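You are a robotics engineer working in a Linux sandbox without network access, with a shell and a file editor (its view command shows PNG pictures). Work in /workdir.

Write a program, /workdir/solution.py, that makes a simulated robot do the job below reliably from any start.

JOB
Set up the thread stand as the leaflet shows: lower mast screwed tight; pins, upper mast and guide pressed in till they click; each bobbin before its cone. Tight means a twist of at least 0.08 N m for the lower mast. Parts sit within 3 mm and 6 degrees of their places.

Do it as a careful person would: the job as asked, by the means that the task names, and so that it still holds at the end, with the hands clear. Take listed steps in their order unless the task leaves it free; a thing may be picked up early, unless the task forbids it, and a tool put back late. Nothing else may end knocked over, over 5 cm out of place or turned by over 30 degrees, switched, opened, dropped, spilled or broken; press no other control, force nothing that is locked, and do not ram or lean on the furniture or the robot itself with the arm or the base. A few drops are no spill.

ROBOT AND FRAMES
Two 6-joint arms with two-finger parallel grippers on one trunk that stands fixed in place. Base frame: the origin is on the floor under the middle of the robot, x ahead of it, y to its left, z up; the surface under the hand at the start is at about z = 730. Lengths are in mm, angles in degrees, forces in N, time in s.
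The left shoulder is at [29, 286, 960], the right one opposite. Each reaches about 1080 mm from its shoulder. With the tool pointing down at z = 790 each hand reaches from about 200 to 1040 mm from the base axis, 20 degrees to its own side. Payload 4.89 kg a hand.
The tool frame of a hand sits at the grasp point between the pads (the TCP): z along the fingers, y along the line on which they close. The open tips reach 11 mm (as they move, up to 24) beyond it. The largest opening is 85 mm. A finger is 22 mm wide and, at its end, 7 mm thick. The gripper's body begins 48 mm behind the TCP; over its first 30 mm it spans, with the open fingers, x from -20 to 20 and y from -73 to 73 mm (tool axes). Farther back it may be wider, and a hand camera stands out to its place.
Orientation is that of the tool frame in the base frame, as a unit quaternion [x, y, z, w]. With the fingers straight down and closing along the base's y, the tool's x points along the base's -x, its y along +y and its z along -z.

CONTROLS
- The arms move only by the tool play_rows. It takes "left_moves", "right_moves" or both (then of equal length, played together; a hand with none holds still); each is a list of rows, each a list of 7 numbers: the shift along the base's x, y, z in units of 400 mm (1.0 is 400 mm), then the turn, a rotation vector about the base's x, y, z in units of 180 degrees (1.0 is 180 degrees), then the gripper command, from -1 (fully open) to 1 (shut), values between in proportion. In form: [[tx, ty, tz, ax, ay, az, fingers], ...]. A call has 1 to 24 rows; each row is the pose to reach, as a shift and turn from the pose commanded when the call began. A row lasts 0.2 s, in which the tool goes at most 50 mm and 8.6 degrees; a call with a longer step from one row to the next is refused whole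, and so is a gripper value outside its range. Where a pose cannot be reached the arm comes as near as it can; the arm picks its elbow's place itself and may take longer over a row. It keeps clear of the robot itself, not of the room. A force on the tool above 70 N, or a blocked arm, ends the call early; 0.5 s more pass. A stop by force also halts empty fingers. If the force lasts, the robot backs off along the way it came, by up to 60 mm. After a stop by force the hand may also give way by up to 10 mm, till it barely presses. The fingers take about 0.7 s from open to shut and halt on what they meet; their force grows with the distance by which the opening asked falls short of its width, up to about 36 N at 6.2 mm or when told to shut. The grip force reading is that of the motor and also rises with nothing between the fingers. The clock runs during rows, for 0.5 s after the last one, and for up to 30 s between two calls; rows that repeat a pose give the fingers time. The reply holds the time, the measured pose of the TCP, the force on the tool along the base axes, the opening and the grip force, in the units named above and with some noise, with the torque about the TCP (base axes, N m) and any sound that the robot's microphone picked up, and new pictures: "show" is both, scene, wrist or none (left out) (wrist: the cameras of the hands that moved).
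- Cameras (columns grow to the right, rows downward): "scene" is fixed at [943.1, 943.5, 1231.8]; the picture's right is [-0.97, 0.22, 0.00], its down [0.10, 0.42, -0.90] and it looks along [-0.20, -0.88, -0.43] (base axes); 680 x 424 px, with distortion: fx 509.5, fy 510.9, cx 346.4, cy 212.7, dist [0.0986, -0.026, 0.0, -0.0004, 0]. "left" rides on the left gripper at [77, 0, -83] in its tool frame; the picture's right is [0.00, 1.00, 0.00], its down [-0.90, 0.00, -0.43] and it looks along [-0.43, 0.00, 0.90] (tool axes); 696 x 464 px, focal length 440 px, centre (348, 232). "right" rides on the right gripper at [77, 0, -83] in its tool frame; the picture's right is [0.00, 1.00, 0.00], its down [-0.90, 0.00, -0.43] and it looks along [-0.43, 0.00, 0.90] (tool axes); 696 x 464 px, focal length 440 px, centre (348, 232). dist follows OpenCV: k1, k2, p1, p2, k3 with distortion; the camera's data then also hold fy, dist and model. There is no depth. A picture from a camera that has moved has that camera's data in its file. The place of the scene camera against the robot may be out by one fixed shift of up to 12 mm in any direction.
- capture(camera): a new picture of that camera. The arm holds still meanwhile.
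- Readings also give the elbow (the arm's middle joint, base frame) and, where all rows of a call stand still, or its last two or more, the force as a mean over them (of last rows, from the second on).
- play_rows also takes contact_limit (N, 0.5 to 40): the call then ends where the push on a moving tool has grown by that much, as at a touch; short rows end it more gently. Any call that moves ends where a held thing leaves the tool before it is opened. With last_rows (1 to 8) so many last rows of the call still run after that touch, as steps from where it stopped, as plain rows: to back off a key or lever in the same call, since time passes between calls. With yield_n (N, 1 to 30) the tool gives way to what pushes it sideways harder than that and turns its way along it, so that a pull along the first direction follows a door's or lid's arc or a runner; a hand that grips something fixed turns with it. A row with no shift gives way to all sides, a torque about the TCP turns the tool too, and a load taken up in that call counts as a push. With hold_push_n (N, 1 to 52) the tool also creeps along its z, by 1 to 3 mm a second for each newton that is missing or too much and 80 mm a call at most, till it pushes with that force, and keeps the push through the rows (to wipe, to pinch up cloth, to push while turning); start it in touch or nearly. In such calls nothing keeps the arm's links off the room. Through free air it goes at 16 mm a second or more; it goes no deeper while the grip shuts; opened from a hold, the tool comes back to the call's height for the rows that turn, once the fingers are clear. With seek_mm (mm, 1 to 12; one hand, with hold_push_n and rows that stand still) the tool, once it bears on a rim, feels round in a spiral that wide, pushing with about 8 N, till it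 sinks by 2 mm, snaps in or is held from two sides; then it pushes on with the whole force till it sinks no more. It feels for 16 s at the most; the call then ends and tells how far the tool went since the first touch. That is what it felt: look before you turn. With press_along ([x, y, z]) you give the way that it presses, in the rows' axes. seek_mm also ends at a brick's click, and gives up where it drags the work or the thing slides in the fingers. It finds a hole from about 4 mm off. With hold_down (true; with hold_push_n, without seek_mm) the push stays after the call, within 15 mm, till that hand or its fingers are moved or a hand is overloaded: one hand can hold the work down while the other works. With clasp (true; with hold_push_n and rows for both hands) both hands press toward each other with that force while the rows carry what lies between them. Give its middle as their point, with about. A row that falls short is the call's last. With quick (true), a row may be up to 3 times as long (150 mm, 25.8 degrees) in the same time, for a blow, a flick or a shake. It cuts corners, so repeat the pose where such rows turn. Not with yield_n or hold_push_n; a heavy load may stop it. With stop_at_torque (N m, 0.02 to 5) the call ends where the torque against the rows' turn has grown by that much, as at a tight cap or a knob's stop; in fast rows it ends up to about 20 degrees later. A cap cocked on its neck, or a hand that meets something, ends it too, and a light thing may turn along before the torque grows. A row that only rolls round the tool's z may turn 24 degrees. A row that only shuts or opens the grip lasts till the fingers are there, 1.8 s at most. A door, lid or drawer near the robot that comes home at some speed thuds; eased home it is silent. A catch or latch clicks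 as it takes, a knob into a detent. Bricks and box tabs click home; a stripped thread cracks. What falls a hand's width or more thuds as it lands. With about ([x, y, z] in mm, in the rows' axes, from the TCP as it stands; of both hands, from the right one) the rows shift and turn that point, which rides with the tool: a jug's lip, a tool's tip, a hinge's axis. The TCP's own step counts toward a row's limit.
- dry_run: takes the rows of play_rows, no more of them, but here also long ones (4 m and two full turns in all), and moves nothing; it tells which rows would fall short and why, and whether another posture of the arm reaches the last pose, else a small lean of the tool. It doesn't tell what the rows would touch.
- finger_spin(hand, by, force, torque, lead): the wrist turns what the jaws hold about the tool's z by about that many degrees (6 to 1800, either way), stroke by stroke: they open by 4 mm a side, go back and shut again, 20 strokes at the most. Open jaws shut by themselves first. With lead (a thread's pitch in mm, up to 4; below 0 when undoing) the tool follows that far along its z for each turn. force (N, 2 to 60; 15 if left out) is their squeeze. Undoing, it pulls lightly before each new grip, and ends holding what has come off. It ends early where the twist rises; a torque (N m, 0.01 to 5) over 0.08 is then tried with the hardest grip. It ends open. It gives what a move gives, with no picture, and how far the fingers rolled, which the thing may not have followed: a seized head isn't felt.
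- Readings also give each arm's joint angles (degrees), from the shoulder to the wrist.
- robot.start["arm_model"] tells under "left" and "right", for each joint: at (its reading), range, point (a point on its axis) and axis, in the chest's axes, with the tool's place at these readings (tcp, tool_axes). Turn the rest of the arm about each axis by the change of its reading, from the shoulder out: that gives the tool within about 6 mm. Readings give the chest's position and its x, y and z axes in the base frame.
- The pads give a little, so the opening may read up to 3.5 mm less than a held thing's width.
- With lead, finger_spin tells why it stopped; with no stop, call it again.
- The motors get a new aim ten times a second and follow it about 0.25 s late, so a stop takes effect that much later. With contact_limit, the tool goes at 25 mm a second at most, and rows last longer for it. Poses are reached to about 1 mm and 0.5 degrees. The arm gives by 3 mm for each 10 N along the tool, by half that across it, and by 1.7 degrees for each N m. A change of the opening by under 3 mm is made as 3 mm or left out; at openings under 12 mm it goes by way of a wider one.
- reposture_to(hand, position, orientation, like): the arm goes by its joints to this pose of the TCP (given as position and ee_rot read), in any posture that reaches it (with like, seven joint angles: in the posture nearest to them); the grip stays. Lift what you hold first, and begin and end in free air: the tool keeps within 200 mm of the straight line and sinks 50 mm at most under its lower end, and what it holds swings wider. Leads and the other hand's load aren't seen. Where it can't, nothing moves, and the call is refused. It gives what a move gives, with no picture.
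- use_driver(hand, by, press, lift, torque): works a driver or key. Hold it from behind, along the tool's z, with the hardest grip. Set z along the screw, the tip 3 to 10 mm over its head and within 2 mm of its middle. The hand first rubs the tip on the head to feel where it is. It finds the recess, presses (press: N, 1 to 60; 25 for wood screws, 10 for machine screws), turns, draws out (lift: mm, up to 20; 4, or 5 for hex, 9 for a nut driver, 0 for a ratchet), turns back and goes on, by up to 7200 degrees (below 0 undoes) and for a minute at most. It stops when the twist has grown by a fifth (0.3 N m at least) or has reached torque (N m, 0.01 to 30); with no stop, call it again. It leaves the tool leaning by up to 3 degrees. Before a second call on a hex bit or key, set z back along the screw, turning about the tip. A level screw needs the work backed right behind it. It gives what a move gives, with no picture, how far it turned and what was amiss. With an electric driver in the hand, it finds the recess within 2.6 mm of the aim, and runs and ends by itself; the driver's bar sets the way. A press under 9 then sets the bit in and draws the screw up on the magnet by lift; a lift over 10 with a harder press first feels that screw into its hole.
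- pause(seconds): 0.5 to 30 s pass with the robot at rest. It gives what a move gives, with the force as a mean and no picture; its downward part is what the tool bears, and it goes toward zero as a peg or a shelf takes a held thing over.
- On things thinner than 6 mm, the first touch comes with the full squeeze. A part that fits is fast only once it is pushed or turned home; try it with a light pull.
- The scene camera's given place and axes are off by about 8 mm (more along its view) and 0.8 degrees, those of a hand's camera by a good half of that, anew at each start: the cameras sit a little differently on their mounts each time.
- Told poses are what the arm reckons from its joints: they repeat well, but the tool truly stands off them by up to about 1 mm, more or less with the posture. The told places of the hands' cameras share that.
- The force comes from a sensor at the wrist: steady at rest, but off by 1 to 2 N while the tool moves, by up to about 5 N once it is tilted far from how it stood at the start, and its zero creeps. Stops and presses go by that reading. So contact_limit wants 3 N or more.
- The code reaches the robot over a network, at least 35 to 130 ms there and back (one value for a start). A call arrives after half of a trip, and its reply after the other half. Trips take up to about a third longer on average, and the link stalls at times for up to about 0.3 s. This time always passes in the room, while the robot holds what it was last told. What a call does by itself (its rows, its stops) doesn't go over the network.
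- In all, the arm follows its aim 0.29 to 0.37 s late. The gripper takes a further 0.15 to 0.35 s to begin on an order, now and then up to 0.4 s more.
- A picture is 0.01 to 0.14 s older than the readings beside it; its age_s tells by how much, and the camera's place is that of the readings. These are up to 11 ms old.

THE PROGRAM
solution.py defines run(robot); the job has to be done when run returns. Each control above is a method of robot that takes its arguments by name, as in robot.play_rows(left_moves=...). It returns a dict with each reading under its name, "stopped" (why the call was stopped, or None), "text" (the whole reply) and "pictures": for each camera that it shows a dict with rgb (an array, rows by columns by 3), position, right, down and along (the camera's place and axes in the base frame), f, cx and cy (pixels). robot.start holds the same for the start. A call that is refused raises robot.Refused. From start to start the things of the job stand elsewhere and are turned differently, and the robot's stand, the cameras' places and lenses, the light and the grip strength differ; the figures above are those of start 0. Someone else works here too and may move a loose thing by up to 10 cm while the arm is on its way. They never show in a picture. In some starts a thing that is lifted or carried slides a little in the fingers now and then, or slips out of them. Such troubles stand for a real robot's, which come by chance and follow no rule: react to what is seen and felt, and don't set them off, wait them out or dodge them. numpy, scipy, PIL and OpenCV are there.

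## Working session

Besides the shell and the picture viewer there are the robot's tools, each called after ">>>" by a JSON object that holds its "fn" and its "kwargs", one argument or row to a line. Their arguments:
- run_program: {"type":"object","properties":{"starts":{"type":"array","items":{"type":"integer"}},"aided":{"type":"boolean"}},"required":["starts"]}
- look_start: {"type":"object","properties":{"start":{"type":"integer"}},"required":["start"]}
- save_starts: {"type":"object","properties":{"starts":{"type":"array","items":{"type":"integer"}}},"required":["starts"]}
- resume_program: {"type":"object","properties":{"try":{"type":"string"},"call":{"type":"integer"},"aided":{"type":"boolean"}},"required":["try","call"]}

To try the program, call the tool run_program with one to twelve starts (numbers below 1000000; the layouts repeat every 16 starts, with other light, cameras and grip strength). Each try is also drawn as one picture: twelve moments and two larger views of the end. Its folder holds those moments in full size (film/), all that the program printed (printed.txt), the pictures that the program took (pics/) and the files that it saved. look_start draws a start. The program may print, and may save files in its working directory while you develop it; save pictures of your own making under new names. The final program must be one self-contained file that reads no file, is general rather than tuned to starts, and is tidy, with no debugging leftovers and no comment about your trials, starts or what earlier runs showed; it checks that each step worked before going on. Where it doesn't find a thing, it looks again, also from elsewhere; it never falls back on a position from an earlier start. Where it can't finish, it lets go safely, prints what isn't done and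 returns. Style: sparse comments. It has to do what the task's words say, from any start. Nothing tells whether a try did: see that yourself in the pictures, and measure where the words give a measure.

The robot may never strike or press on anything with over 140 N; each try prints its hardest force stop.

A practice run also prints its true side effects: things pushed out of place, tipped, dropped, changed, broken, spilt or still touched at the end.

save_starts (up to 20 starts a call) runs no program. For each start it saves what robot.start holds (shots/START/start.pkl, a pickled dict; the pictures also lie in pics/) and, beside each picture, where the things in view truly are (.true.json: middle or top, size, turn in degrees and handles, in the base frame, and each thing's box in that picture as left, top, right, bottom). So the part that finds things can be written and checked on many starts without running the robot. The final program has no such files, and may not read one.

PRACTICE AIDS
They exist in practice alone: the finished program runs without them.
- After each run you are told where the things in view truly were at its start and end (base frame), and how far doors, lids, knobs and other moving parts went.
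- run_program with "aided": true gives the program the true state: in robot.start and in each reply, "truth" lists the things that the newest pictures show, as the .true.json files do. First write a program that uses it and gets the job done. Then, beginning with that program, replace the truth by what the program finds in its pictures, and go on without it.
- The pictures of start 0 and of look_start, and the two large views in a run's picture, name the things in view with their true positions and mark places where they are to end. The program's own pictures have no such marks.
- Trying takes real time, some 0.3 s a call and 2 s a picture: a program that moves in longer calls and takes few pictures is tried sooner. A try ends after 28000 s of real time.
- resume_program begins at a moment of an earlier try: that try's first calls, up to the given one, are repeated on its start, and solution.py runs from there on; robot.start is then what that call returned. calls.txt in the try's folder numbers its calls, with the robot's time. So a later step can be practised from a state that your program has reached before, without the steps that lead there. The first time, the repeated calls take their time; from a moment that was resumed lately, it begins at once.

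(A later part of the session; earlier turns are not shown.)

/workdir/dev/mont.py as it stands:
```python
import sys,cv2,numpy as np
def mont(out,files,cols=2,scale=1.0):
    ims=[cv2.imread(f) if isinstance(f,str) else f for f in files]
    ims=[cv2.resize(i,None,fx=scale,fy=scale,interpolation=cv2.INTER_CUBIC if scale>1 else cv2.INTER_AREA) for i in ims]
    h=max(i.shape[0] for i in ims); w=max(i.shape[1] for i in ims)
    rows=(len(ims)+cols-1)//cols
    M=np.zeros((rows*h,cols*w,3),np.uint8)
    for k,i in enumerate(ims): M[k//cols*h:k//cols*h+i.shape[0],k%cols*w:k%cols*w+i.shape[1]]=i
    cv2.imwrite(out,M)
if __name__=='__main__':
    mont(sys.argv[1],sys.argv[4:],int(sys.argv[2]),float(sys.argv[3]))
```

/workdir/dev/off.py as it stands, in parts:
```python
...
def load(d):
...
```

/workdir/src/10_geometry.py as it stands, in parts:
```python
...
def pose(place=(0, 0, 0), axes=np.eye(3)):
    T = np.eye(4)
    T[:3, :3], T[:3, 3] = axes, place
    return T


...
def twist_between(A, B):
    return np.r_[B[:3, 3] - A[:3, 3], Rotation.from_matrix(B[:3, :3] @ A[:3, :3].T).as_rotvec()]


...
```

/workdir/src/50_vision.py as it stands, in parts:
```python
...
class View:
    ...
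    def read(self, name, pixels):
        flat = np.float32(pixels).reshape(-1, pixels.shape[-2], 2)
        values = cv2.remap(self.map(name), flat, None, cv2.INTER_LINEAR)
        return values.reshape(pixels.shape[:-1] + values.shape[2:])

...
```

```bash
cd /workdir; cat src/70_job.py; cat dev/rec.py dev/resume.py dev/build.sh dev/off.py
```

```text
# ---------------------------------------------------------------- handling a part

class Handler(Bench):
    """Takes parts up and puts them down."""

    def stance(self, hand, part, place, grasps, rise):
        return stance(hand, part.kind, place, grasps, rise, self.ground(), self.obstacles(hand, part))

    def plan(self, parts, place, travel):
        """The part, hand and grasp with which one of the parts is best taken to place, or None."""
        best, choice = np.inf, None
        for hand in sorted(self.hands, key=lambda hand: hand is not self.hand):
            for cost, grasps in grips(parts[0].kind):
                cost += 0 if hand is self.hand else 3
                if cost >= best:
                    break
                put = None
                for part in parts:
                    take = self.stance(hand, part, part.pose, grasps, 25)
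                    if cost + take.min() < best:
                        put = self.stance(hand, part, place, grasps, travel) if put is None else put
                        eyes = (part.pose @ grasps @ shift(z=-STAND_OFF) @ CAMERA)[:, :3, 3]
                        body = part.kind.shape.balls_at(part.pose)[::3, :3]
                        take += [3 * np.mean(~in_sight(body, eye, self.things(part))) if np.isfinite(t) else 0 for t, eye in zip(take, eyes)]
                        total = cost + take + (put if part.kind is GUIDE else put.min())
                        if total.min() < best:
                            best, choice = total.min(), (part, hand, grasps[total.argmin()])
        if choice: print("plan", choice[0].kind.name, choice[1].side, "cost %.1f tilt %.0f" % (best, np.degrees(np.arcsin(-choice[2][2, 0]))), "tip %.1f" % (choice[2] @ [0, 0, fingertip(choice[0].kind.width), 1])[2], end="")  #D
        return choice

    def grip(self, part, grasp):
        """Takes a last look at the part from close by, then closes the fingers on it."""
        hand, kind = self.hand, part.kind
        hand.fingers = min(hand.fingers, kind.width + SPARE)
        self.travel(part.pose @ grasp @ shift(z=-STAND_OFF))
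        hand.set_fingers(kind.width + SPARE)
        T, support = self.refit(part, part.pose, [hand.snap()], (10, 8, 6, 4, 3, 2))
        print(" close %.2f" % support, (T[:3, 3] - part.pose[:3, 3]).round(1), round(angle(T[:3, 2], part.pose[:3, 2]), 1), end="")  #D
        if support < 0.55:
            raise Lost("it is not where it was")
        part.pose = T if kind is GUIDE else pose(T[:3, 3], aligned(part.pose, T[:3, 2])[:3, :3])
        goal = part.pose @ grasp
        hand.move(goal @ shift(z=-STAND_OFF + 15))
        hand.feel(goal[:3, 3] - hand.pose[:3, 3], 6, 5)
        if norm(goal[:3, 3] - hand.pose[:3, 3]) > 2.5:
            raise Lost("the fingers met something on their way to it")
        hand.set_fingers(0)
        print(" grip %.1f/%.1f %.0fN" % (hand.opening, kind.width, hand.reply[hand.side + "_gripper_force"]))  #D
        if not -4.5 < hand.opening - kind.width < 4:
            raise Lost(f"the fingers closed to {hand.opening:.0f} mm, not on it")

    def take(self, part, hand, grasp):
        self.use(hand)
        self.grip(part, grasp)
        hand.load = Load(part, inv(hand.pose) @ part.pose, hand.opening)
        up = part.pose[:3, 2] if part.kind.rack and part.pose[2, 2] > 0.9 else Z
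        part.pose = None
        if hand.feel(30 * up, 9, 5):
            hand.load = None
            raise Lost("it is stuck")

    def check_load(self, view):
        """Measures how the part lies in the fingers; between the pads it can only slide and swivel."""
        load = self.hand.load
        kind, screens = load.part.kind, self.things()

        def fitted(inside, leeway, reaches):
            leeway = (leeway, 0.3, leeway, 0.3, leeway, 0.3)
            T, support = fit(kind.shape, view.tool @ inside, [view], leeway, reaches, screens, kind.hold, held=True)
            return support, inv(view.tool) @ T

        support, inside = fitted(load.inside, 0.6, (4, 3, 2, 2))
        null = support  #D
        if support < 0.72:
            middle = apply(load.inside, kind.hold * Z)
            slides = [shift(*middle + [x, 0, z]) @ turn(Y, swivel) @ shift(*-middle) @ load.inside
                      for x, z, swivel in grid((-6, 0, 6), (-5, 0, 5, 10), (-10, -4, 0, 4, 10))]
            slid = max((fitted(slide, 3, (10, 7, 4, 2)) for slide in slides), key=lambda found: found[0])
            slid = fitted(slid[1], 2, (4, 3, 2, 2))
            if slid[0] > support + 0.15:
                support, inside = slid
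        d = twist_between(load.inside @ shift(z=kind.hold), inside @ shift(z=kind.hold)); print(" hand %.2f %.2f" % (null, support), d[:3].round(1), np.degrees(d[4]).round(1), "SLID" * int(null != support), end="")  #D
        if support > 0.4:
            load.inside = inside

    def tool_at(self, place, travel):
        """The best pose of the tool for putting its load at place, or None."""
        hand, load = self.hand, self.hand.load
        grasps = (SPINS[:1] if load.part.kind is GUIDE else SPINS) @ inv(load.inside)
        cost = self.stance(hand, load.part, place, grasps, travel)
        cost += abs(posture(hand.side, place @ grasps)[1] - posture(hand.side, hand.pose[None])[1]) / 200
        return place @ grasps[cost.argmin()] if np.isfinite(cost.min()) else None

    def sighting(self, tool, entry):
        """A free pose near tool from which the load doesn't hide the point entry."""
        hand, load = self.hand, self.hand.load
        shifts = grid(range(-40, 41, 20), range(-40, 41, 20), (0, 25, 50))
        poses = np.array([moved(tool, s) for s in shifts[np.argsort(norm(shifts, axis=1))]])
        gaps = clearance(hand.balls(poses, load=load.balls()), self.ground() + self.obstacles(hand))
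        ring = entry + 7 * SPINS[::3, :3, 0]
        for T in poses[(gaps > min(gaps[0] - 0.5, 10)) & (posture(hand.side, poses)[0] < 0.95)]:
            x, y, z = apply(inv(T @ CAMERA), ring).T
            things = [(load.part.kind.shape, T @ load.inside)] + [t for t in self.things() if norm(t[1][:2, 3] - entry[:2]) > 5]
            if np.all((abs(x / z) < 0.6) & (y / z > -0.45) & (y / z < 0.1) & in_sight(ring, (T @ CAMERA)[:3, 3], things)):
                return T
        return tool

    def carry(self, place, travel):
        """Brings the load close above place and measures it there. Returns the view."""
        hand = self.hand
        for _ in range(3):
            tool = self.tool_at(place, travel)
            if tool is None:
                raise Lost("it can't be put there with this grip")
            self.travel(self.sighting(moved(tool, (travel + 10) * Z), place[:3, 3] + travel * Z))
            view = hand.snap()
            self.check_load(view)
            if angle(hand.load_pose()[:3, 2], place[:3, 2]) < 3:
                break
        return view

    def lower(self, place, travel, short=0):
        """Threads the load onto place and slides it down till it bears. If it bears on the rim, it feels for the hole."""
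        hand = self.hand
        entry = place[:3, 3] + travel * Z

        def sunk():
            return entry[2] - hand.load_pose()[2, 3]

        held = hand.load_pose()
        held = place if hand.load.part.kind is GUIDE else aligned(held, place[:3, 2])
        hand.move(pose(entry + max(9, -sunk()) * Z, held[:3, :3]) @ inv(hand.load.inside), 8)
        hand.move(moved(hand.aim, entry + 4 * Z - hand.load_pose()[:3, 3]), 8)
        hand.feel((sunk() - 6) * Z, 4, 2)
        print("  sunk %.1f" % sunk(), hand.reply[hand.side + "_ft_force"], end="")  #D
        if travel and sunk() < 3:
            why = hand.play([hand.aim] * 2, hold_push_n=7, seek_mm=5, press_along=[0, 0, -1])
            print("  SEEK %.1f" % sunk(), (hand.load_pose()[:3, 3] - entry).round(1), hand.reply["time_s"], (why or '')[29:70], end="")  #D
            if sunk() < 3:
                raise Lost("it doesn't go in")
        if travel - sunk() > 20:
            hand.feel((sunk() - travel + 8) * Z, 10, 5)
        if not hand.load.part.kind.click or short:
            hand.push_down(max(travel - sunk() - short, 0) + 1, 4)
        print("  left %.1f" % (travel - sunk()), hand.reply[hand.side + "_ft_force"], end="")  #D
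        return travel - sunk()

    def let_go(self):
        self.hand.load.part.pose = self.hand.load_pose()
        self.hand.back_off()

    def rests(self, kind, near):
        """Free places to put a part down for a while, with the travel into each: upright ones first."""
        solids = furniture(self.mat) + solids_of(self.things()) + self.ground()[2:]
        spots = apply(self.mat, grid(range(-360, 361, 60), range(-110, 111, 55), [0]))
        spots = spots[np.argsort(norm(spots - near, axis=1))]
        spots = spots[clearance(np.c_[spots, 0 * spots[:, 0] + 30][:, None], solids) > 25]
        stands = [moved(aligned(self.mat, Z), spot - self.mat[:3, 3]) for spot in spots[::2][:6]]
        if kind.rack:
            taken = [part.pose[:3, 3] for part in self.parts if part.pose is not None]
            stands = [T for shape, T in self.racks if shape is kind.rack and norm(np.reshape(taken, (-1, 3)) - T[:3, 3], axis=1).min(initial=99) > 10]
        for T in stands:
            for yaw in (0, 90, 180, 270) if kind is GUIDE else (0,):
                yield T @ turn(Z, yaw), kind.rack.top if kind.rack else 0
        for spot in spots[::3][:3]:
            for T in resting(kind.shape, kind.lying, 90, 0):
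                T = moved(T, spot)
                if clearance(kind.shape.balls_at(T)[None], solids)[0] > 15:
                    yield T, 0

    def put_down(self, place, travel):
        self.carry(place, travel)
        self.lower(place, travel, short=0.1)
        self.let_go()

    def get_rid(self):
        """Puts the load down at the first free place that this grip allows."""
        for place, travel in self.rests(self.hand.load.part.kind, self.hand.pose[:3, 3]):
            if self.tool_at(place, travel) is not None:
                return self.put_down(place, travel)
        raise Lost("there is nowhere to put it down")

    def fetch(self, parts, place):
        """Takes up one of the parts so that it can go to place, if need be by way of a rest and a new grip."""
        kind = parts[0].kind
        if choice := self.plan(parts, place, kind.travel):
            return self.take(*choice)
        for rest, travel in self.rests(kind, (parts[0].pose[:3, 3] + place[:3, 3]) / 2):
            if self.plan([Part(kind, rest)], place, kind.travel) and (choice := self.plan(parts, rest, travel)):
                self.take(*choice)
                self.put_down(rest, travel)
                break
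        if not (choice := self.plan(parts, place, kind.travel)):
            raise Lost("there is no way to take it")
        self.take(*choice)


# ---------------------------------------------------------------- the job

TIGHT = 0.16    # N m
TRIES = 7


class Job(Handler):
    def loose(self, kind):
        return [part for part in self.parts if part.kind is kind and part.pose is not None and not part.seated]

    def shows(self, part, place, views):
        """Do the views show the part at place?"""
        T, support = fit(part.kind.shape, place, views, (0.5, 0.5, 0.7, 0.4, 0.4, 1), (5, 4, 3, 2), self.things(part))
        print(" seat %.2f" % support, (inv(place) @ T)[:3, 3].round(1), end="")  #D
        askew = np.degrees(norm(twist_between(place, T)[3:]))
        return support > 0.55 and norm(T[:3, 3] - place[:3, 3]) < 2.5 and askew < 4

    def insert(self, seat):
        """Puts the load in its seat and lets go. True if it is home."""
        hand, kind = self.hand, self.hand.load.part.kind
        if not self.check_stand(self.carry(self.stand @ seat, kind.travel)):
            self.find_stand()
            raise Lost("the stand is not where it was")
        hand.clicked = False
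        left = self.lower(self.stand @ seat, kind.travel, kind.thread)
        if kind.click and not hand.clicked:
            hand.push_down(left, kind.click)
            left = (inv(self.stand @ seat) @ hand.load_pose())[2, 3]
            print("  push left %.1f" % left, hand.clicked, hand.reply[hand.side + "_ft_force"], end="")  #D
        if left > kind.thread + 4 and not hand.clicked:
            raise Lost(f"it sticks {left:.0f} mm above its seat")
        self.let_go()
        return hand.clicked or not (kind.click or kind.thread)

    def from_above(self, part, height, opening):
        """The best pose of the tool in the part's frame with the fingers straight down and their tips at this height."""
        tools = SPINS @ shift(z=height) @ FINGERS_DOWN @ shift(z=-fingertip(opening))
        strain, roll, _ = posture(self.hand.side, part.pose @ tools)
        gap = clearance(self.hand.balls(part.pose @ tools, opening + SPARE), self.obstacles(self.hand, part))
        return tools[np.argmin(abs(roll) / 100 + strain + np.maximum(15 - gap, 0))]

    def tighten(self, part):
        """Grips the lower mast from straight above and screws it down. True once the twist is there."""
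        hand = self.hand
        self.grip(part, self.from_above(part, part.kind.hold - part.kind.depth, part.kind.width))
        hand.play(paced(line(hand.aim, hand.aim @ turn(Z, 120)), 10), hold_push_n=5)
        for _ in range(3):
            reply = hand.note(self.robot.finger_spin(hand=hand.side, by=1800, force=20, torque=TIGHT, lead=1.25))
            print("  spin", reply["fingers rolled"], reply["stopped"], hand.pose[:3, 3].round(1))  #D
            if reply["stopped"]:
                break
        hand.set_fingers(part.kind.width + SPARE)
        hand.back_off()
        return "torque" in (reply["stopped"] or "")

    def press(self, part):
        """Presses on the part's top with a shut finger's tip. True once it clicks."""
        hand = self.hand
        tool = part.pose @ self.from_above(part, part.kind.shape.top + 12, 0) @ shift(y=3)
        hand.set_fingers(0)
        self.travel(tool)
        hand.clicked = False
        for force in (28, 38):
            if not hand.clicked:
                hand.push_down(hand.pose[2, 3] - tool[2, 3] + 12, force)
                print("  PRESS", force, hand.clicked, hand.reply[hand.side + "_ft_force"], (hand.pose[2, 3] - tool[2, 3]).round(1), end="")  #D
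        hand.back_off()
        return hand.clicked

    def do_step(self, kind, seat):
        """One try at a step, going on from wherever the last one ended."""
        if not (self.hand.load or self.loose(kind)):
            self.search()
        part = next((part for part in self.loose(kind) if norm(part.pose[:3, 3] - (self.stand @ seat)[:3, 3]) < 5), None)
        home = not (kind.click or kind.thread)
        if part is None:
            if not (self.hand.load or self.loose(kind)):
                raise Lost("it is nowhere in sight")
            if not self.hand.load:
                self.fetch(self.loose(kind), self.stand @ seat)
            part = self.hand.load.part
            home = self.insert(seat)
        part.pose = place = self.stand @ seat
        if not home:
            part.pose = moved(place, kind.thread * Z)
            home = self.tighten(part) if kind.thread else self.press(part)
            part.pose = place
        if not (self.shows(part, place, [self.hand.snap()]) or self.shows(part, place, self.look_at(kind, place))):
            part.pose = None
            raise Lost("it is not seen in its seat")
        if not home:
            raise Lost("it isn't tight" if kind.thread else "it hasn't clicked")
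        part.seated = True
        print("  OK t %.0f" % self.hand.reply["time_s"])  #D

    def look_at(self, kind, place):
        front = heading(self.stand[:3, 1])
        return [view for yaw in (-50, 50) for view in self.look(apply(place, kind.shape.middle), 260, yaw=front + yaw, tilt=10)]

    def recover(self, kind, seat, regrip):
        """Backs off after a mishap and looks for whatever is not where it was."""
        hand, place = self.hand, self.stand @ seat
        point = hand.pose[:3, 3] * [1, 1, 0] + self.mat[2, 3] * Z
        at_seat = norm(point[:2] - place[:2, 3]) < 40
        if hand.load:
            hand.relax()
            hand.feel(max(place[2, 3] + kind.travel + 10 - hand.load_pose()[2, 3] if at_seat else 0, 10) * Z, 12, 5)
            if regrip:
                self.get_rid()
            return
        hand.back_off()
        for part in self.missing():
            if part.kind is kind and at_seat and self.shows(part, place, [hand.snap()]):
                part.pose = place
                return
        self.search(point)

    def assemble(self):
        """Takes the steps in their order, leaving out those that build on a failed one. Returns what isn't done."""
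        undone, blocked = [], set()
        for kind, seat in STEPS:
            for attempt in range(0 if seat[:2] in blocked else TRIES):
                try:
                    if attempt:
                        self.recover(kind, shift(*seat), regrip=attempt % 3 == 0)
                    self.do_step(kind, shift(*seat))
                    break
                except Lost as trouble:
                    print(f"{kind.name}: {trouble}")
            else:
                undone.append(f"{kind.name} at {seat[:2]}")
                blocked.add(seat[:2])
                if self.hand.load:
                    self.get_rid()
        return undone


def run(robot):
    job = Job(robot)
    job.get_bearings()
    print("Not done:", job.assemble())
    job.park(job.hand)


# ---- dev tail: records calls
import pickle as _pk, time as _time
np.set_printoptions(suppress=True)
class _Rec:
    def __init__(s,r): s._r=r; s.start=r.start; s.Refused=r.Refused; s.log=[]
    def __getattr__(s,n):
        f=getattr(s._r,n)
        def g(**k):
            out=f(**k); s.log.append((n,k,out))
            for l in out.get('text','').splitlines():
                if l.startswith('heard') and 'snap' not in l: print('  !!',len(s.log),l)
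            st=out.get('stopped')
            if st and 'as much as was asked' not in st and 'bears again' not in st and n!='finger_spin': print('  !!',len(s.log),st[:200])
            return out
        return g
_run=run
_snap=Hand.snap
_VIEWS=[]
def _snap2(self):
    before=self.pose; v=_snap(self); j=_JOB[0]
    _VIEWS.append(dict(call=len(self.robot.log),side=self.side,picture=v.picture,opening=v.opening,aim=before,stand=j.stand,
        parts=[(p.pose,p.seated) for p in j.parts],racks=[(s is CUP,T) for s,T in j.racks],load=self.load and (j.parts.index(self.load.part),self.load.inside,self.load.width)))
    if j.hand.calibrated: print(' [v%d c%d]'%(len(_VIEWS)-1,len(self.robot.log)),end='')
    return v
Hand.snap=_snap2
_JOB=[]
_init=Job.__init__
def _init2(self,r): _JOB.append(self); _init(self,r)
Job.__init__=_init2
_STATES=[]
_do=Job.do_step
def _do2(j,kind,seat):
    if len(_STATES)==sum(p.seated for p in j.parts):
        _STATES.append(dict(call=len(j.robot.log),side=j.hand.side,stand=j.stand,parts=[(p.pose,p.seated) for p in j.parts],racks=[(s is CUP,T) for s,T in j.racks],mat=j.mat,
            mounts={h.side:h.mount for h in j.hands},cal={h.side:h.calibrated for h in j.hands},fingers={h.side:h.fingers for h in j.hands}))
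    return _do(j,kind,seat)
Job.do_step=_do2
def run(robot):
    r=_Rec(robot); t=_time.time()
    try: _run(r)
    finally:
        j=_JOB[0]
        log=[(n,k,{a:b for a,b in o.items() if a!='pictures'}) for n,k,o in r.log]
        _pk.dump(dict(states=_STATES,views=_VIEWS,log=log,start=robot.start,mounts={h.side:h.mount for h in j.hands},mat=j.mat,stand=j.stand),open('rec.pkl','wb'))
        print('real %.0f s, cpu %.0f s'%(_time.time()-t,_time.process_time()))
#!/usr/bin/env python3
"""resume.py RUN STEP [extra tail]: builds solution.py that goes on before step STEP (0-based) of that run; prints the call to resume from"""
import pickle,sys,base64,subprocess
run,step=sys.argv[1],int(sys.argv[2]); r=pickle.load(open('/workdir/runs/'+run+'/rec.pkl','rb'))
if 'states' in r: st=r['states'][step]
else:
    v=r['views'][int(sys.argv[3])]; sys.argv.pop(3)
    st=dict(call=v['call'],side=v['side'],stand=v['stand'],parts=v['parts'],racks=v['racks'],mat=r['mat'],mounts=r['mounts'],cal={'left':True,'right':False},fingers={'left':v['opening'],'right':85})
    import numpy as np
    seats=[(0,54,0)]+[(x,0,z) for z in (-12,0,4,99) for x in (-80,0,80)]+[(x,-52,0) for x in (-80,0,80)]
    used=set(); parts=list(st['parts'])
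    groups=[[0],[1,2,3],[1,2,3],[1,2,3],[4,5,6],[4,5,6],[4,5,6],[7],[8],[9],[10,11,12],[10,11,12],[10,11,12],[13],[14],[15]]
    for s,g in list(zip(seats,groups))[:step]:
        T=np.eye(4); T[:3,3]=s; T=st['stand']@T
        i=min((i for i in g if i not in used),key=lambda i:np.linalg.norm(parts[i][0][:3,3]-T[:3,3])); used.add(i); parts[i]=(T,True)
    st['parts']=parts
open('/tmp/resume_tail.py','w').write('''
import base64 as _b
_ST=_pk.loads(_b.b64decode(%r))
def _bearings(self):
    self.mat,self.stand=_ST['mat'],_ST['stand']; self.racks=[(CUP if c else STUD,T) for c,T in _ST['racks']]
    for p,(T,s) in zip(self.parts,_ST['parts']): p.pose,p.seated=T,s
    for h in self.hands:
        h.mount,h.calibrated,h.fingers=_ST['mounts'][h.side],_ST['cal'][h.side],_ST['fingers'][h.side]
        if h.side==_ST['side']: self.hand=h
    del STEPS[:%d]
Job.get_bearings=_bearings
_note=Hand.note
def _note2(self,reply,aim=None):
    if self.side+'_opening' not in reply: reply={**_ST['reply'],**{k:v for k,v in reply.items() if k=='pictures'}}
    return _note(self,reply,aim)
Hand.note=_note2
'''%(base64.b64encode(pickle.dumps({**st,'reply':[o for n,k,o in r['log'][:st['call']] if 'left_position' in o][-1]})),step))
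subprocess.check_call(['/workdir/dev/build.sh','dev/rec.py','/tmp/resume_tail.py']+sys.argv[3:])
print('resume from call',st['call'])
#!/bin/bash
# with tails: keeps the lines marked #D; without: the final program
cd /workdir
if [ $# -gt 0 ]; then cat src/*.py "$@" > solution.py; else cat src/*.py | grep -v '#D$' > solution.py; fi
python3 -c "import ast;ast.parse(open('solution.py').read())"
import sys,glob,pickle,json,os,time
sys.path.insert(0,'/workdir/dev')
from mont import mont
exec(compile(''.join(open(f).read() for f in sorted(glob.glob('/workdir/src/*.py'))),'sol','exec'))
np.set_printoptions(precision=2,suppress=True,linewidth=170)
class Rb: pass
def load(d):
    r=pickle.load(open(d+'/rec.pkl','rb')); rb=Rb(); rb.start=r['start']; j=Job(rb); j.mat=r['mat']; j.stand=r['stand']; H={h.side:h for h in j.hands}
    for h in j.hands: h.mount=r['mounts'][h.side]
    V=[]
    for v in r['views']:
        H[v['side']].opening=v['opening']; w=View(v['picture'],H[v['side']]); w.rec=v; V.append(w)
    last=[o for n,k,o in r['log'] if 'left_position' in o][-1]
    for h in j.hands: h.note(last)
    return j,V,r
def desc(T,side='left'):
    s,ro,_=posture(side,T[None]); return f"{T[:3,3].round()} yaw {heading(-T[:3,0]):.0f} tilt {np.degrees(np.arcsin(-T[2,0])):.0f} strain {s[0]:.2f} roll {ro[0]:.0f}"
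def draw(view,shape,T,im=None,col=(0,0,255),k=1):
    if im is None: im=cv2.resize(view.picture['rgb'][...,::-1],None,fx=k,fy=k,interpolation=cv2.INTER_CUBIC)
    p,_=shape.outline(apply(inv(T),view.camera[:3,3])); px=(view.project(apply(T,p))+.5)*k-.5
    for x,y in px: cv2.circle(im,(int(round(x)),int(round(y))),1 if k>1 else 0,col,-1)
    return im
def crop(view,point,half=40,k=4,shapes=()):
    im=cv2.resize(view.picture['rgb'][...,::-1],None,fx=k,fy=k,interpolation=cv2.INTER_CUBIC)
    for s,T,c in shapes: draw(view,s,T,im,c,k)
    c=(view.project(np.array(point,float))+.5)*k
    return cv2.getRectSubPix(im,(2*half*k,2*half*k),(float(c[0]),float(c[1])))
def recal(j,V):
    h=V[0].hand
    j.stand,_=fit(BASE_GILDING,j.stand,V,(10,10,5,.05,.05,2),(4,3,2,2),hand=h)
    j.mat=j.stand@shift(0,25,-16)
def truth(start):
    d='/workdir/shots/%d/pics/'%(start%16); seen={}
    for c in ('scene','left','right'):
        for t in json.load(open(d+'000_%s.true.json'%c))['things']: seen[(t['name'],*t['centre'])]=t
    return list(seen.values())
RECS=[d for d in sorted(glob.glob('/workdir/runs/010*'))+sorted(glob.glob('/workdir/runs/008*')) if '47' not in d]
def num(d): return int(d.split('start')[-1])
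def ladder(v,T,r,zs,point,half=39,k=8,rings=()):
    im=cv2.resize(v.picture['rgb'][...,::-1],None,fx=k,fy=k,interpolation=cv2.INTER_CUBIC)
    eye=apply(inv(T),v.camera[:3,3]); near=unit(eye*[1,1,0])
    for z in zs:
        x,y=(v.project(apply(T,z*Z+r*near))+.5)*k-.5
        cv2.circle(im,(int(x),int(y)),2,(0,0,255),-1); cv2.putText(im,str(z),(int(x)+8,int(y)+4),0,.4,(0,255,0),1)
    for rr,z in rings:
        for x,y in (v.project(apply(T,z*Z+rr*SPINS[:,:3,0]))+.5)*k-.5: cv2.circle(im,(int(x),int(y)),1,(255,255,0),-1)
    c=(v.project(np.array(point,float))+.5)*k
    return cv2.getRectSubPix(im,(2*half*k,2*half*k),(float(c[0]),float(c[1])))
```

```bash
cd /workdir; ls runs; cat dev/sum.py dev/calls.py; cut -c1-260 runs/012*/printed.txt | head -80
```

```text
002_start0
004_start0
005_start0
006_start0
007_start13
007_start4
008_start1
008_start13
009_start1
010_start32
010_start34
010_start35
010_start37
010_start38
010_start40
010_start42
010_start43
010_start44
010_start47
011_start0
012_start0
013_start0
014_start0
015_start1
016_start13
import sys,re
for d in sys.argv[1:]:
    t=open(d+'/printed.txt').read(); print('==',d)
    f=lambda p:[float(x) for x in re.findall(p,t)]
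    for name,p in (('close',r'close (\S+)'),('hand',r' hand (\d\S+)'),('stand',r'stand (\d\S+)'),('seat',r' seat (\d\S+)'),('sunk',r'sunk (\S+)'),('left',r' left (-?\d+\.\d)')):
        print(' ',name,' '.join(('%g'%x).replace('0.','.',1) if 0<x<1 else '%g'%x for x in f(p)))
    print('  tilt',' '.join(a[0]+b for a,b in re.findall(r'(left|right) cost \S+ tilt (\S+)',t)),' grip',sorted(set(re.findall(r'(\d+)N',t))))
    for l in t.splitlines():
        if re.search(r'SLID|SEEK|PRESS|!!|: |spot|Error|real |calib|spin',l): print('   ',l[:330])
import pickle,sys,numpy as np
r=pickle.load(open(sys.argv[1]+'/rec.pkl','rb')); side=sys.argv[4] if len(sys.argv)>4 else 'left'
t0=None
for i,(n,k,o) in enumerate(r['log'],1):
    if int(sys.argv[2])<=i<=int(sys.argv[3]):
        if n=='capture': print(i,'capture'); continue
        rows=k.get(side+'_moves'); d=np.round(np.array(rows[-1][:3])*400,1).tolist() if rows else ''
        extra=[l for l in o['text'].splitlines() if l.startswith(('heard','stopped'))]
        print(i,'t%.1f'%o['time_s'],n if n!='play_rows' else '%dr'%len(rows or []),d,{a:b for a,b in k.items() if 'moves' not in a} or '',o[side+'_position'],'F',o[side+'_ft_force'],'w',o[side+'_opening'],' '.join(e[:8]+'..'+e[-28:] if len(e)>40 else e for e in extra))
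calib left 14 0.95 [724.4 123.9 754.1] -134.98
mat [  1.4  23.5 -15.9]
plan lower mast left cost 0.1 tilt 0 tip 70.0
  [v14 c32]  close look 0.84 [-0.3 -0.1 -0. ] 0.2
  grip 14.0 of 14.0
  [v15 c37]  in hand 0.79 [-0.9  0.   0.1] [ 0.1  0.3 -0. ]
  [v16 c39]  in hand 0.75 [0.3 0.1 0.7] [ 0.1 -0.5 -0. ]
  stand 0.99 [-0.   0.1 -0.5]
  target 0.87 [ 0.1 -0.3  0. ]
  probe [0. 0.] sunk 5.0 [-0.3, 0.6, -0.5]
  push 5 left -2.5 False [-0.3, 0.0, 0.0]
  [v17 c48]  close look 0.79 [-0.3  0.4  0.2] 0.2
  grip 14.0 of 14.0
  spin 930.0 None [763.7  86.  848.1]
  spin 47.0 the twist at the wrist rose to the torque asked for [763.4  85.8 848.2]
  [v18 c57]  seat 0.87 [-0.5 54.3  1.1] askew 0.4
  OK t 191
plan pin left cost 1.5 tilt 20 tip 102.6
  [v19 c60]  close look 0.86 [-0.  -0.2 -0. ] 0.1
  grip 8.0 of 8.0
  [v20 c65]  in hand 0.88 [-0.1 -0.1  0.3] [ 0.   0.5 -0. ]
  [v21 c67]  in hand 0.77 [-0.7  0.1  0.7] [-0.   0.1  0. ]
  stand 0.99 [ 0.4 -0.1  0.5]
  probe [0. 0.] sunk 5.0 [0.3, -0.1, 2.6]
  push 22 left -1.2 True [-1.2, -0.1, 17.2]
pin: the left arm fell short of its pose (None)
  [v22 c76]  [v23 c78]  [v24 c80]  [v25 c81]  seat 0.87 [-79.7   0.2 -11.1] askew 0.4
  OK t 233
plan pin left cost 1.9 tilt 30 tip 103.3
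  [v26 c84]  close look 0.91 [ 0.4  0.  -0. ] 0.3
  grip 8.0 of 8.0
  [v27 c89]  in hand 0.79 [ 1.  -0.1  0.4] [ 0.1 -0.9 -0.1]
  [v28 c91]  in hand 0.81 [0.2 0.1 0.1] [ 0.   0.6 -0. ]
  stand 0.96 [ 0.3 -0.1 -0. ]
  probe [0. 0.] sunk 5.0 [0.5, -0.6, 2.2]
  push 22 left -2.1 True [-1.5, -0.2, 15.6]
pin: the left arm fell short of its pose (None)
  [v29 c100]  [v30 c102]  [v31 c104]  [v32 c105]  seat 0.81 [ -0.1  -0.7 -14.2] askew 1.3
  OK t 279
plan pin left cost 2.4 tilt 30 tip 103.3
  [v33 c108]  close look 0.91 [ 0.3 -0.2 -0. ] 0.3
  grip 8.0 of 8.0
  [v34 c113]  in hand 0.87 [-0.3 -0.1 -0. ] [ 0.1  0.1 -0. ]
  [v35 c116]  in hand 0.85 [ 0. -0.  0.] [ 0.   0.6 -0. ]
  stand 0.98 [0.  0.2 0.1]
  probe [0. 0.] sunk 1.6 [-0.1, -0.2, 1.3]
  probe [1.1 0. ] sunk 0.5 [0.3, -0.2, 1.2]
  probe [0.6 1. ] sunk 0.2 [0.7, -0.3, 1.8]
  probe [-0.5  1. ] sunk 1.4 [0.0, -0.1, 1.8]
  probe [-1.1  0. ] sunk 5.0 [0.4, -0.1, 3.6]
  push 22 left -0.7 True [-1.6, 0.0, 19.6]
pin: the left arm fell short of its pose (None)
  [v36 c137]  [v37 c139]  [v38 c141]  [v39 c142]  seat 0.80 [ 80.5  -0.4 -11.9] askew 0.3
  OK t 345
plan cone holder left cost 1.5 tilt 30 tip 23.1
  [v40 c145]  close look 0.89 [-0.  -0.5  0. ] 0.0
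  grip 26.4 of 26.4
  [v41 c150]  in hand 0.86 [-0.3 -0.1  0.1] [ 0.2 -0.6 -0.1]
  [v42 c152]  in hand 0.79 [-0.3 -0.   0.7] [ 0.2  0.4 -0.1]
  stand 0.89 [-0.2 -0.2 -0.1]
  target 0.78 [-0.1  0.7  0.9]
  probe [0. 0.] sunk 5.0 [0.7, -0.2, 1.0]
  slide left 8.0 [0.4, -0.3, 0.9]
  push 5 left 0.3 False [0.3, -0.3, 2.2]
  [v43 c160]  seat 0.84 [-80.4  -0.6   0.6] askew 0.5
  OK t 387
plan cone holder left cost 1.5 tilt 30 tip 23.1
  [v44 c163]  close look 0.88 [-0.1 -0.8  0. ] 0.0
  grip 0.0 of 26.4
cone holder: the fingers closed to 0 mm, not on it
  [v45 c169]  [v46 c171]  [v47 c173]  spot cone holder 0.89 [-275.  -26.  -16.] 0
plan cone holder left cost 1.5 tilt 30 tip 23.1
  [v48 c176]  close look 0.85 [ 0.2 -0.2 -0.1] 0.0
  grip 26.0 of 26.4
  [v49 c181]  in hand 0.86 [0.1 0.  0. ] [-0.1 -1.1  0. ]
  [v50 c183]  in hand 0.84 [ 0.1 -0.   0. ] [-0.   0.2  0. ]
  stand 0.96 [ 0.1  0.1 -0.2]
  target 0.78 [ 2.6 -2.5 -2.3]
  probe [0. 0.] sunk 2.3 [0.6, 0.0, 1.1]
  probe [1.1 0. ] sunk 5.0 [0.7, 0.0, 0.4]
```

```bash
cd /workdir; python3 dev/sum.py runs/015* | cut -c1-300 | head -70; echo; python3 dev/sum.py runs/016* | cut -c1-300 | head -60
```

```text
== runs/015_start1
  close .87 .79 .83 .91 .86 .8 .83 .78 .85 .74 .8 .8 .83 .82 .95 .9 .92 .86 .85 .82 .8
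  hand .82 .81 .8 .77 .79 .73 .62 .83 .74 .81 .82 .84 .56 .88 .63 .77 .7 .74 .78 .77 .86 .89 .88 .91 .81 .83 .8 .83 .83 .76 .75 .79 .64
  stand .97 .94 .93 .96 .88 .91 .92 .93 .94 .93 .91 .95 .94 .84 .9 .85 .88 .79 .91 .93 .91 .96 .95 .95 .97 .9 .93
  seat .83 .84 .73 .76 .84 .71 .82 .77 .83 .89 .88 .88 .82 .78
  sunk 6.2 .8 1.5 4 6.2 -0.3 -1.5 -2.2 -0.5 -0.8 -1.3 -2.7 -2.3 -2.4 6 6.6 5.7 6 6.2 1.8 -0.2 .5 1.6 .4 -0.7 1.4 .3 .7 -0.4 .9 1 6 5.6
  left 3.7 5.3 -3.9 2.1 -6.7 8 -4.3 .4 2.2 2.6 2.4 .7 .4 .6 -0.1 .4 -0.4 1.5 10.2 9.9 10.8 .7 8.8 10.4 9.3 .4 9.3 -1 14 -4.9 6.4 -2
  tilt l0 l0 l0 l0 l30 l-50 l-50 l-50 l30 l0 l0 l0 l0 l10 l0 l0 l0 l0 l0 l0  grip ['33', '34']
    calib left 14 0.92 [424.4 554.5 754.3] -90.1
      spot cream cone 0.66 [ -42. -131.  -15.] 0
      spot pin 0.61 [-305.  139.  -17.] 0
      spin 930.0 None [477.8 553.9 849.5]
      spin 50.0 the twist at the wrist rose to the torque asked for [477.8 553.7 849.4]
     [v19 c64] hand 0.81 0.81 [-0.3  0.  -0.1] -0.2   stand 0.94 [ 0.6  0.1 -0.1]  sunk 0.8 [-0.2, 0.6, 1.2]  SEEK 6.7 [-0.6  0.3 -6.7] 227.9  it sank and bears again, or is held from  left 5.3 [0.0, -0.1, 1.0]  push left -3.9 True [-1.2, 0.6, 20.0] [v20 c73] seat 0.84 [-0.3  0.  -0.4]  OK t 236
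     [v22 c81] hand 0.80 0.80 [ 0.  -0.3 -0.1] 0.5   stand 0.93 [ 0.1  0.1 -0. ]  sunk 1.5 [-0.2, 0.3, 0.1]  SEEK 9.9 [-3.3  2.5 -9.9] 275.1   left 2.1 [4.3, -1.3, 6.8]  push left -6.7 True [4.6, 1.0, 20.1] [v23 c90] seat 0.73 [ 0.2 -0.4  0.2]  OK t 284
     [v31 c133] hand 0.73 0.73 [1.  0.3 0.5] 0.1   stand 0.91 [-0.1 -0.1  0. ]  sunk -0.3 [3.4, -3.2, -0.1]  SEEK 0.4 [ 2.6  5.3 -0.4] 416.7 cone holder: it doesn't go in
     [v32 c140] hand 0.62 0.78 [ 1.1  0.1 -0.8] -1.7 SLID  stand 0.92 [-0.2  0.2  0. ]  sunk -1.5 [4.3, -3.7, -0.2]  SEEK -0.9 [2.5 6.2 0.9] 443.7 cone holder: it doesn't go in
    cone holder: it can't be put there with this grip
     [v35 c164] hand 0.74 0.74 [ 0.7 -0.2  0.2] 0.0   stand 0.93 [0.2 0.  0. ]  sunk -0.5 [3.2, -3.0, -1.1]  SEEK 0.1 [ 2.9  5.6 -0.1] 534.2 cone holder: it doesn't go in
     [v36 c171] hand 0.81 0.81 [ 0.3 -0.  -0.3] -0.2   stand 0.94 [ 0.  -0.3  0. ]  sunk -0.8 [3.5, -3.3, -1.0]  SEEK -0.4 [2.5 4.9 0.4] 561.2 cone holder: it doesn't go in
     [v37 c178] hand 0.82 0.82 [ 0.2 -0.  -0.2] -0.1   stand 0.93 [-0.3  0.2 -0. ]  sunk -1.3 [3.8, -3.3, -0.4]  SEEK -0.6 [3.  5.8 0.6] 587.7 cone holder: it doesn't go in
     [v40 c201] hand 0.56 0.89 [ 0.7 -0.2  2.3] -1.5 SLID  stand 0.91 [ 0.3  0.1 -0.1]  sunk -2.3 [3.6, -3.5, 0.4]  SEEK -1.7 [2.5 5.  1.7] 673.1 cone holder: it doesn't go in
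     [v58 c305] hand 0.77 0.77 [-1.   0.  -0.9] -0.1   stand 0.88 [ 0.9 -0.   0.1]  sunk 1.8 [0.2, -0.9, 1.3]  SEEK 15.3 [ -0.3  -0.6 -15.3] 914.4  it sank and bears again, or is held from  left -0.4 [-1.1, 0.0, 0.8] [v59 c313] seat 0.88 [ 0.2 -0.3 -0.2]  OK t 919
     [v61 c322] hand 0.86 0.86 [-0.2 -0.2 -0.5] -0.1   stand 0.79 [-0.2  0.6  0. ]  sunk -0.2 [-0.3, -0.5, 0.2]  SEEK 13.5 [ -0.5  -1.  -13.5] 950.2  it sank and bears again, or is held from  left 1.5 [0.2, -0.6, 0.1] [v62 c330] seat 0.88 [ 0.6 -0.2  0. ]  OK t 955
     [v64 c338] hand 0.89 0.89 [ 0.  -0.1 -0.3] -0.1   stand 0.91 [ 0.3 -0.1  0. ]  sunk 0.5 [-0.6, -0.7, 0.4]  SEEK 4.4 [-1.4 -0.5 -4.4] 985.7  it sank and bears again, or is held from  left 10.2 [-1.5, -0.6, 0.7]teal bobbin: it sticks 10 mm above its seat
     [v65 c346] hand 0.88 0.88 [ 0.2  0.  -0.1] -0.1   stand 0.93 [-0.3  0.1  0. ]  sunk 1.6 [-0.7, 0.1, 0.3]  SEEK 5.4 [-1.1 -0.3 -5.4] 1012.7   left 9.9 [-1.7, 0.3, 2.7]teal bobbin: it sticks 10 mm above its seat
     [v66 c354] hand 0.91 0.91 [-0.4  0.  -0.4] -0.0   stand 0.91 [ 0.2 -0.2  0. ]  sunk 0.4 [-0.8, 0.5, 1.2]  SEEK 3.8 [-1.7 -0.  -3.8] 1027.3  it sank and bears again, or is held from  left 10.8 [-1.0, -1.3, 1.5]teal bobbin: it sticks 11 mm above its seat
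     [v69 c376] hand 0.83 0.83 [-0.   0.2 -0.2] -0.0   stand 0.96 [-0.4  0.3 -0. ]  sunk 1.4 [-0.8, -0.6, -0.7]  SEEK 6.4 [-2.9 -2.  -6.4] 1085.4   left 8.8 [-0.6, 4.5, 0.6]teal bobbin: it sticks 9 mm above its seat
     [v70 c384] hand 0.80 0.80 [ 0.1  0.1 -0.1] 0.0   stand 0.95 [-1.4 -1.1 -0. ]  sunk 0.3 [-1.7, -0.9, 0.8]  SEEK 4.6 [-1.2 -0.3 -4.6] 1102.0  it sank and bears again, or is held from  left 10.4 [-0.8, -0.4, 1.0]teal bobbin: it sticks 10 mm above its seat
     [v71 c392] hand 0.83 0.83 [ 0.1 -0.  -0.1] -0.0   stand 0.95 [0.1 0.  0.1]  sunk 0.7 [-1.3, -0.9, 0.0]  SEEK 5.0 [-1.1 -0.5 -5. ] 1122.0  it sank and bears again, or is held from  left 9.3 [-1.0, -1.0, 0.8]teal bobbin: it sticks 9 mm above its seat
     [v74 c414] hand 0.76 0.76 [ 0.   0.3 -0.1] -0.0   stand 0.97 [ 0.2 -0.2  0. ]  sunk 0.9 [-1.4, -0.3, -0.6]  SEEK 5.5 [-1.5 -0.5 -5.5] 1168.2  it sank and bears again, or is held from  left 9.3 [-0.9, -0.8, 0.8]teal bobbin: it sticks 9 mm above its seat
    Not done: ['cone holder at (0, 0)', 'cream cone at (0, 0)', 'cap at (0, 0)', 'teal bobbin at (80, -52)']
    real 2205 s, cpu 134 s

== runs/016_start13
  close .84 .85 .92 .92 .88 .93 .86 .87 .83 .78 .73 .81 .87 .96 .81 .9 .87 .73
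  hand .79 .88 .84 .68 .84 .89 .91 .56 .83 .82 .83 .67 .65 .78 .85 .83 .82 .84 .83 .56
  stand .97 .98 .98 .98 .98 .98 .98 .98 .98 .99 .99 .99 .99 1 .91 .99 .99 .99 .97
  seat .85 .7 .69 .71 .75 .82 .85 .81 .84 .85 .86 .94 .79 .94 .79 .68
  sunk 5.3 .6 .9 1.6 1.3 1.5 -2.2 4 6 5.7 5.8 6 5.3 6.5 6.2 5.7 6.7 1.7 2.8 1.8
  left 3.8 5.5 .3 5.4 -0.1 -0.8 8 .3 .7 .6 .4 .8 .6 .3 .3 -0.2 0 -0.1 .3 -0.9 1.4 -1.7
  tilt l10 l30 l30 l40 l40 l30 l30 l30 r30 r0 r40 r0 r0 r10 l10 l10 l10 l10  grip ['41', '42']
    calib left 14 0.95 [724.9  53.2 754.2] -135.02
      spot lower mast 0.7 [275. 135. -16.] 0
      spot red cone 0.62 [336. 209.   7.] 100
      spin 940.0 None [763.2  14.4 847.3]
      spin 9.0 the twist at the wrist rose to the torque asked for [763.6  14.4 847.1]
     [v19 c62] hand 0.88 0.88 [-0.1  0.2 -0. ] -0.1   stand 0.98 [ 0.3 -0.4  0. ]  sunk 0.6 [0.6, 0.0, 0.7]  SEEK 6.5 [-0.2 -0.6 -6.5] 203.1  it sank and bears again, or is held from  left 5.5 [0.6, 0.1, 1.4]  push left 0.3 True [0.7, -0.2, 1.3] [v20 c70] seat 0.70 [-0.   0.1  0.2]  OK t 210
     [v22 c78] hand 0.84 0.84 [-0.1 -0.  -0. ] 0.1   stand 0.98 [-0.3  0.  -0.1]  sunk 0.9 [0.9, -0.1, 0.8]  SEEK 6.6 [ 0.7 -0.3 -6.6] 233.7  it sank and bears again, or is held from  left 5.4 [-0.1, -0.1, 1.2]  push left -0.1 True [0.4, -0.7, 2.0] [v23 c86] seat 0.69 [ 0.  0. -0.]  OK t 240
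     [v25 c95] hand 0.68 0.87 [-6.1  0.1  6.9] 2.9 SLID  stand 0.98 [ 0.2  0.1 -0. ]  sunk 1.6 [-1.0, -0.3, -0.3]  SEEK 2.1 [-2.3  5.  -2.1] 284.3 pin: it doesn't go in
     [v26 c102] hand 0.84 0.84 [-0.2 -0.1 -0.3] 0.1   stand 0.98 [ 0.2 -0.2 -0.1]  sunk 1.3 [0.8, 0.2, -0.9]  SEEK 2.2 [-3.6  3.8 -2.2] 310.0 pin: it doesn't go in
     [v27 c109] hand 0.89 0.89 [-0.4  0.1 -0.3] -0.0   stand 0.98 [-0.   0.1 -0. ]  sunk 1.5 [0.2, -0.4, -0.1]  SEEK 2.1 [-2.5  3.3 -2.1] 335.5 pin: it doesn't go in
     [v28 c117] hand 0.91 0.91 [-0.3  0.2 -0.6] 0.4   sunk -2.2 [0.1, 0.1, -1.2]  SEEK 19.8 [  1.3  -0.9 -19.8] 355.4  it sank and bears again, or is held from  left -0.8 [1.1, -0.1, -0.1]plan pin left cost 2.5 tilt 40 tip 104.3 [v29 c126] close 0.93 [-0.7  0.4 -0. ] 0.4 grip 7.9/8.0 42N
     [v30 c133] hand 0.56 0.77 [ 1.3  0.6 -3.8] -1.9 SLID  stand 0.98 [-0.1 -0.1  0. ]  sunk 4.0 [-0.4, -0.1, -1.2]  left 8.0 [-0.4, -0.1, -1.2]  push left 0.3 True [0.2, -0.5, 0.6] [v31 c140] seat 0.71 [-0.  -0.  -0.1]  OK t 393
    plan red cone right cost 5.4 tilt 30 tip 59.6calib right 8 0.96 [725.3  53.8 754.5] -135.07
      !! 208 stopped in row 20 (right hand): the arm was blocked (forearm on something outside); the commanded pose is now the measured one
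    red cone: the right arm fell short of its pose (stopped in row 20 (right hand): the arm was blocked (forearm on something outside); the commanded pose is now the measured one)
      !! 209 stopped in row 4 (right hand): the arm was blocked (forearm on something outside); the commanded pose is now the measured one
    red cone: the right arm fell short of its pose (stopped in row 4 (right hand): the arm was blocked (forearm on something outside); the commanded pose is now the measured one)
      !! 210 stopped in row 4 (right hand): the arm was blocked (forearm on something outside); the commanded pose is now the measured one
    red cone: the right arm fell short of its pose (stopped in row 4 (right hand): the arm was blocked (forearm on something outside); the commanded pose is now the measured one)
      !! 211 stopped in row 4 (right hand): the arm was blocked (hand on something outside); the commanded pose is now the measured one
    red cone: the right arm fell short of its pose (stopped in row 4 (right hand): the arm was blocked (hand on something outside); the commanded pose is now the measured one)
      !! 212 stopped in row 3 (right hand): the arm was blocked (hand on something outside); the commanded pose is now the measured one
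    red cone: the right arm fell short of its pose (stopped in row 3 (right hand): the arm was blocked (hand on something outside); the commanded pose is now the measured one)
      !! 213 stopped in row 4 (right hand): the arm was blocked (hand on something outside); the commanded pose is now the measured one
    red cone: the right arm fell short of its pose (stopped in row 4 (right hand): the arm was blocked (hand on something outside); the commanded pose is now the measured one)
      !! 214 stopped in row 3 (right hand): the arm was blocked (forearm on something outside); the commanded pose is now the measured one
    red cone: the right arm fell short of its pose (stopped in row 3 (right hand): the arm was blocked (forearm on something outside); the commanded pose is now the measured one)
     [v68 c318] hand 0.84 0.84 [-0.2  0.2 -0.5] -0.3   stand 0.99 [ 0.1  0.3 -0. ]  sunk 1.7 [0.0, -1.2, -0.5]  SEEK 15.1 [ -0.6  -0.5 -15.1] 789.1  it sank and bears again, or is held from  left -0.1 [1.0, -0.6, -0.4] [v69 c326] seat 0.94 [ 0.6 -0.2 -0. ]  OK t 794
     [v71 c334] hand 0.83 0.83 [-0.2  0.3 -0. ] -0.1   stand 0.99 [-0.5 -0.2 -0.1]  sunk 2.8 [0.0, -1.0, -1.7]  SEEK 19.7 [  1.2  -1.4 -19.7] 834.8   left 0.3 [0.4, 2.3, 6.1]  push left -0.9 True [-3.0, 6.4, 27.6] [v72 c343] seat 0.79 [-0.1 -0.  -0.2]  OK t 843
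     [v74 c352] hand 0.56 0.72 [ 0.7  0.2 -0.9] -0.4 SLID  stand 0.97 [ 0.  -0.2 -0. ]  sunk 1.8 [-0.6, -0.1, -0.9]  SEEK 10.6 [ -1.8   0.2 -10.6] 874.3  it sank and bears again, or is held from  left 1.4 [2.2, 0.8, -0.7]  push left -1.7 True [0.4, 1.3, 25.1] [v75 c361] seat 0.68 [ 0.  -0.7 -0.5]  O
    Not done: ['red cone at (-80, 0)', 'cap at (-80, 0)']
    real 1317 s, cpu 54 s
```

```bash
cd /workdir; cat > /tmp/a1.py <<'E'
exec(open('/workdir/dev/off.py').read())
for d in ('012_start0','015_start1','016_start13'):
    j,V,r=load('runs/'+d); log=r['log']
    D=[]
    for v in V:
        c=v.rec['call']; side=v.rec['side']
        prev=[o for n,k,o in log[:c] if side+'_position' in o][-1]
        T=pose(prev[side+'_position'],Rotation.from_quat(prev[side+'_ee_rot']).as_matrix())
        t=twist_between(T,v.tool)
        D.append(np.r_[t[:3],t[:3]@T[:3,:3],np.degrees(t[3:]@T[:3,:3])])
    D=np.array(D); print(d,'mean',D.mean(0),'\n  sd',D.std(0))
    # idle hand readings
    other='right'
    P=np.array([o[other+'_position'] for n,k,o in log[40:150] if other+'_position' in o]); print('  idle sd',P.std(0), P[:6])
print(V[20].picture.keys(), {k:v for k,v in V[20].picture.items() if k!='rgb'})
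print(log[60][2]['text'])
E
python3 /tmp/a1.py
```

```text
012_start0 mean [-0.5  -0.24 -0.06 -0.37 -0.21 -0.08  0.02 -0.06 -0.01] 
  sd [0.25 0.32 0.18 0.44 0.3  0.18 0.06 0.06 0.05]
  idle sd [0.09 0.03 0.02] [[ 343.1 -702.7 1129.7]
 [ 343.1 -702.7 1129.7]
 [ 343.1 -702.7 1129.7]
 [ 343.  -702.7 1129.7]
 [ 343.1 -702.7 1129.7]
 [ 343.1 -702.7 1129.7]]
015_start1 mean [ 0.29  0.3  -0.12 -0.29  0.19  0.03 -0.01 -0.1  -0.02] 
  sd [0.3  0.31 0.22 0.37 0.35 0.2  0.05 0.05 0.04]
  idle sd [0.06 0.08 0.02] [[ 446.5 -316.5 1129.9]
 [ 446.6 -316.5 1129.9]
 [ 446.6 -316.4 1129.9]
 [ 446.5 -316.5 1129.9]
 [ 446.5 -316.5 1129.9]
 [ 446.5 -316.5 1129.9]]
016_start13 mean [ 0.47  0.41 -0.26 -0.16  0.22  0.23  0.03 -0.07  0.03] 
  sd [0.37 0.29 0.18 0.48 0.52 0.28 0.07 0.06 0.05]
  idle sd [0.06 0.05 0.05] [[ 342.7 -702.9 1130.3]
 [ 342.7 -702.8 1130.3]
 [ 342.7 -702.9 1130.3]
 [ 342.8 -702.9 1130.3]
 [ 342.6 -702.8 1130.3]
 [ 342.7 -702.8 1130.4]]
dict_keys(['position', 'right', 'down', 'along', 'f', 'cx', 'cy', 'age_s', 'rgb']) {'position': array([635.6, 147.3, 958.1]), 'right': array([0.26, 0.97, 0.01]), 'down': array([ 0.54, -0.15,  0.83]), 'along': array([ 0.8 , -0.21, -0.56]), 'f': 439.6, 'cx': 348.0, 'cy': 232.0, 'age_s': 0.035}
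time_s: 195.4
left_position: [774.4, 91.5, 887.9]
left_ee_rot: [0.125, 0.958, -0.031, 0.255]
left_ft_force: [0.2, 0.3, -0.8]
left_mean force: [0.17, 0.34, -0.58]
left_ft_torque: [-0.11, 0.04, -0.1]
left_opening: 7.9
left_gripper_force: 41.9
left_joint angles: [15.0, 38.1, 0.0, 90.7, 158.6, 90.3, 0.0]
left_elbow: [312.1, 345.0, 1294.1]
right_position: [342.6, -702.9, 1130.3]
right_ee_rot: [0.383, 0.924, 0.0, -0.001]
right_ft_force: [0.1, -0.3, -0.3]
right_mean force: [0.02, -0.25, -0.21]
right_ft_torque: [0.05, 0.01, 0.0]
right_opening: 85.1
right_gripper_force: 0.1
right_joint angles: [-64.5, -15.6, 0.0, 105.2, 89.4, 90.1, -19.6]
right_elbow: [16.9, -313.9, 1369.0]
left joints allow a turn about the tool's z of: [170.0, -170.0]
chest position: [-0.0, 0.1, 959.8]
chest axes: [[1.0, 0.0, 0.0], [0.0, 1.0, 0.0], [0.0, 0.0, 1.0]]
```

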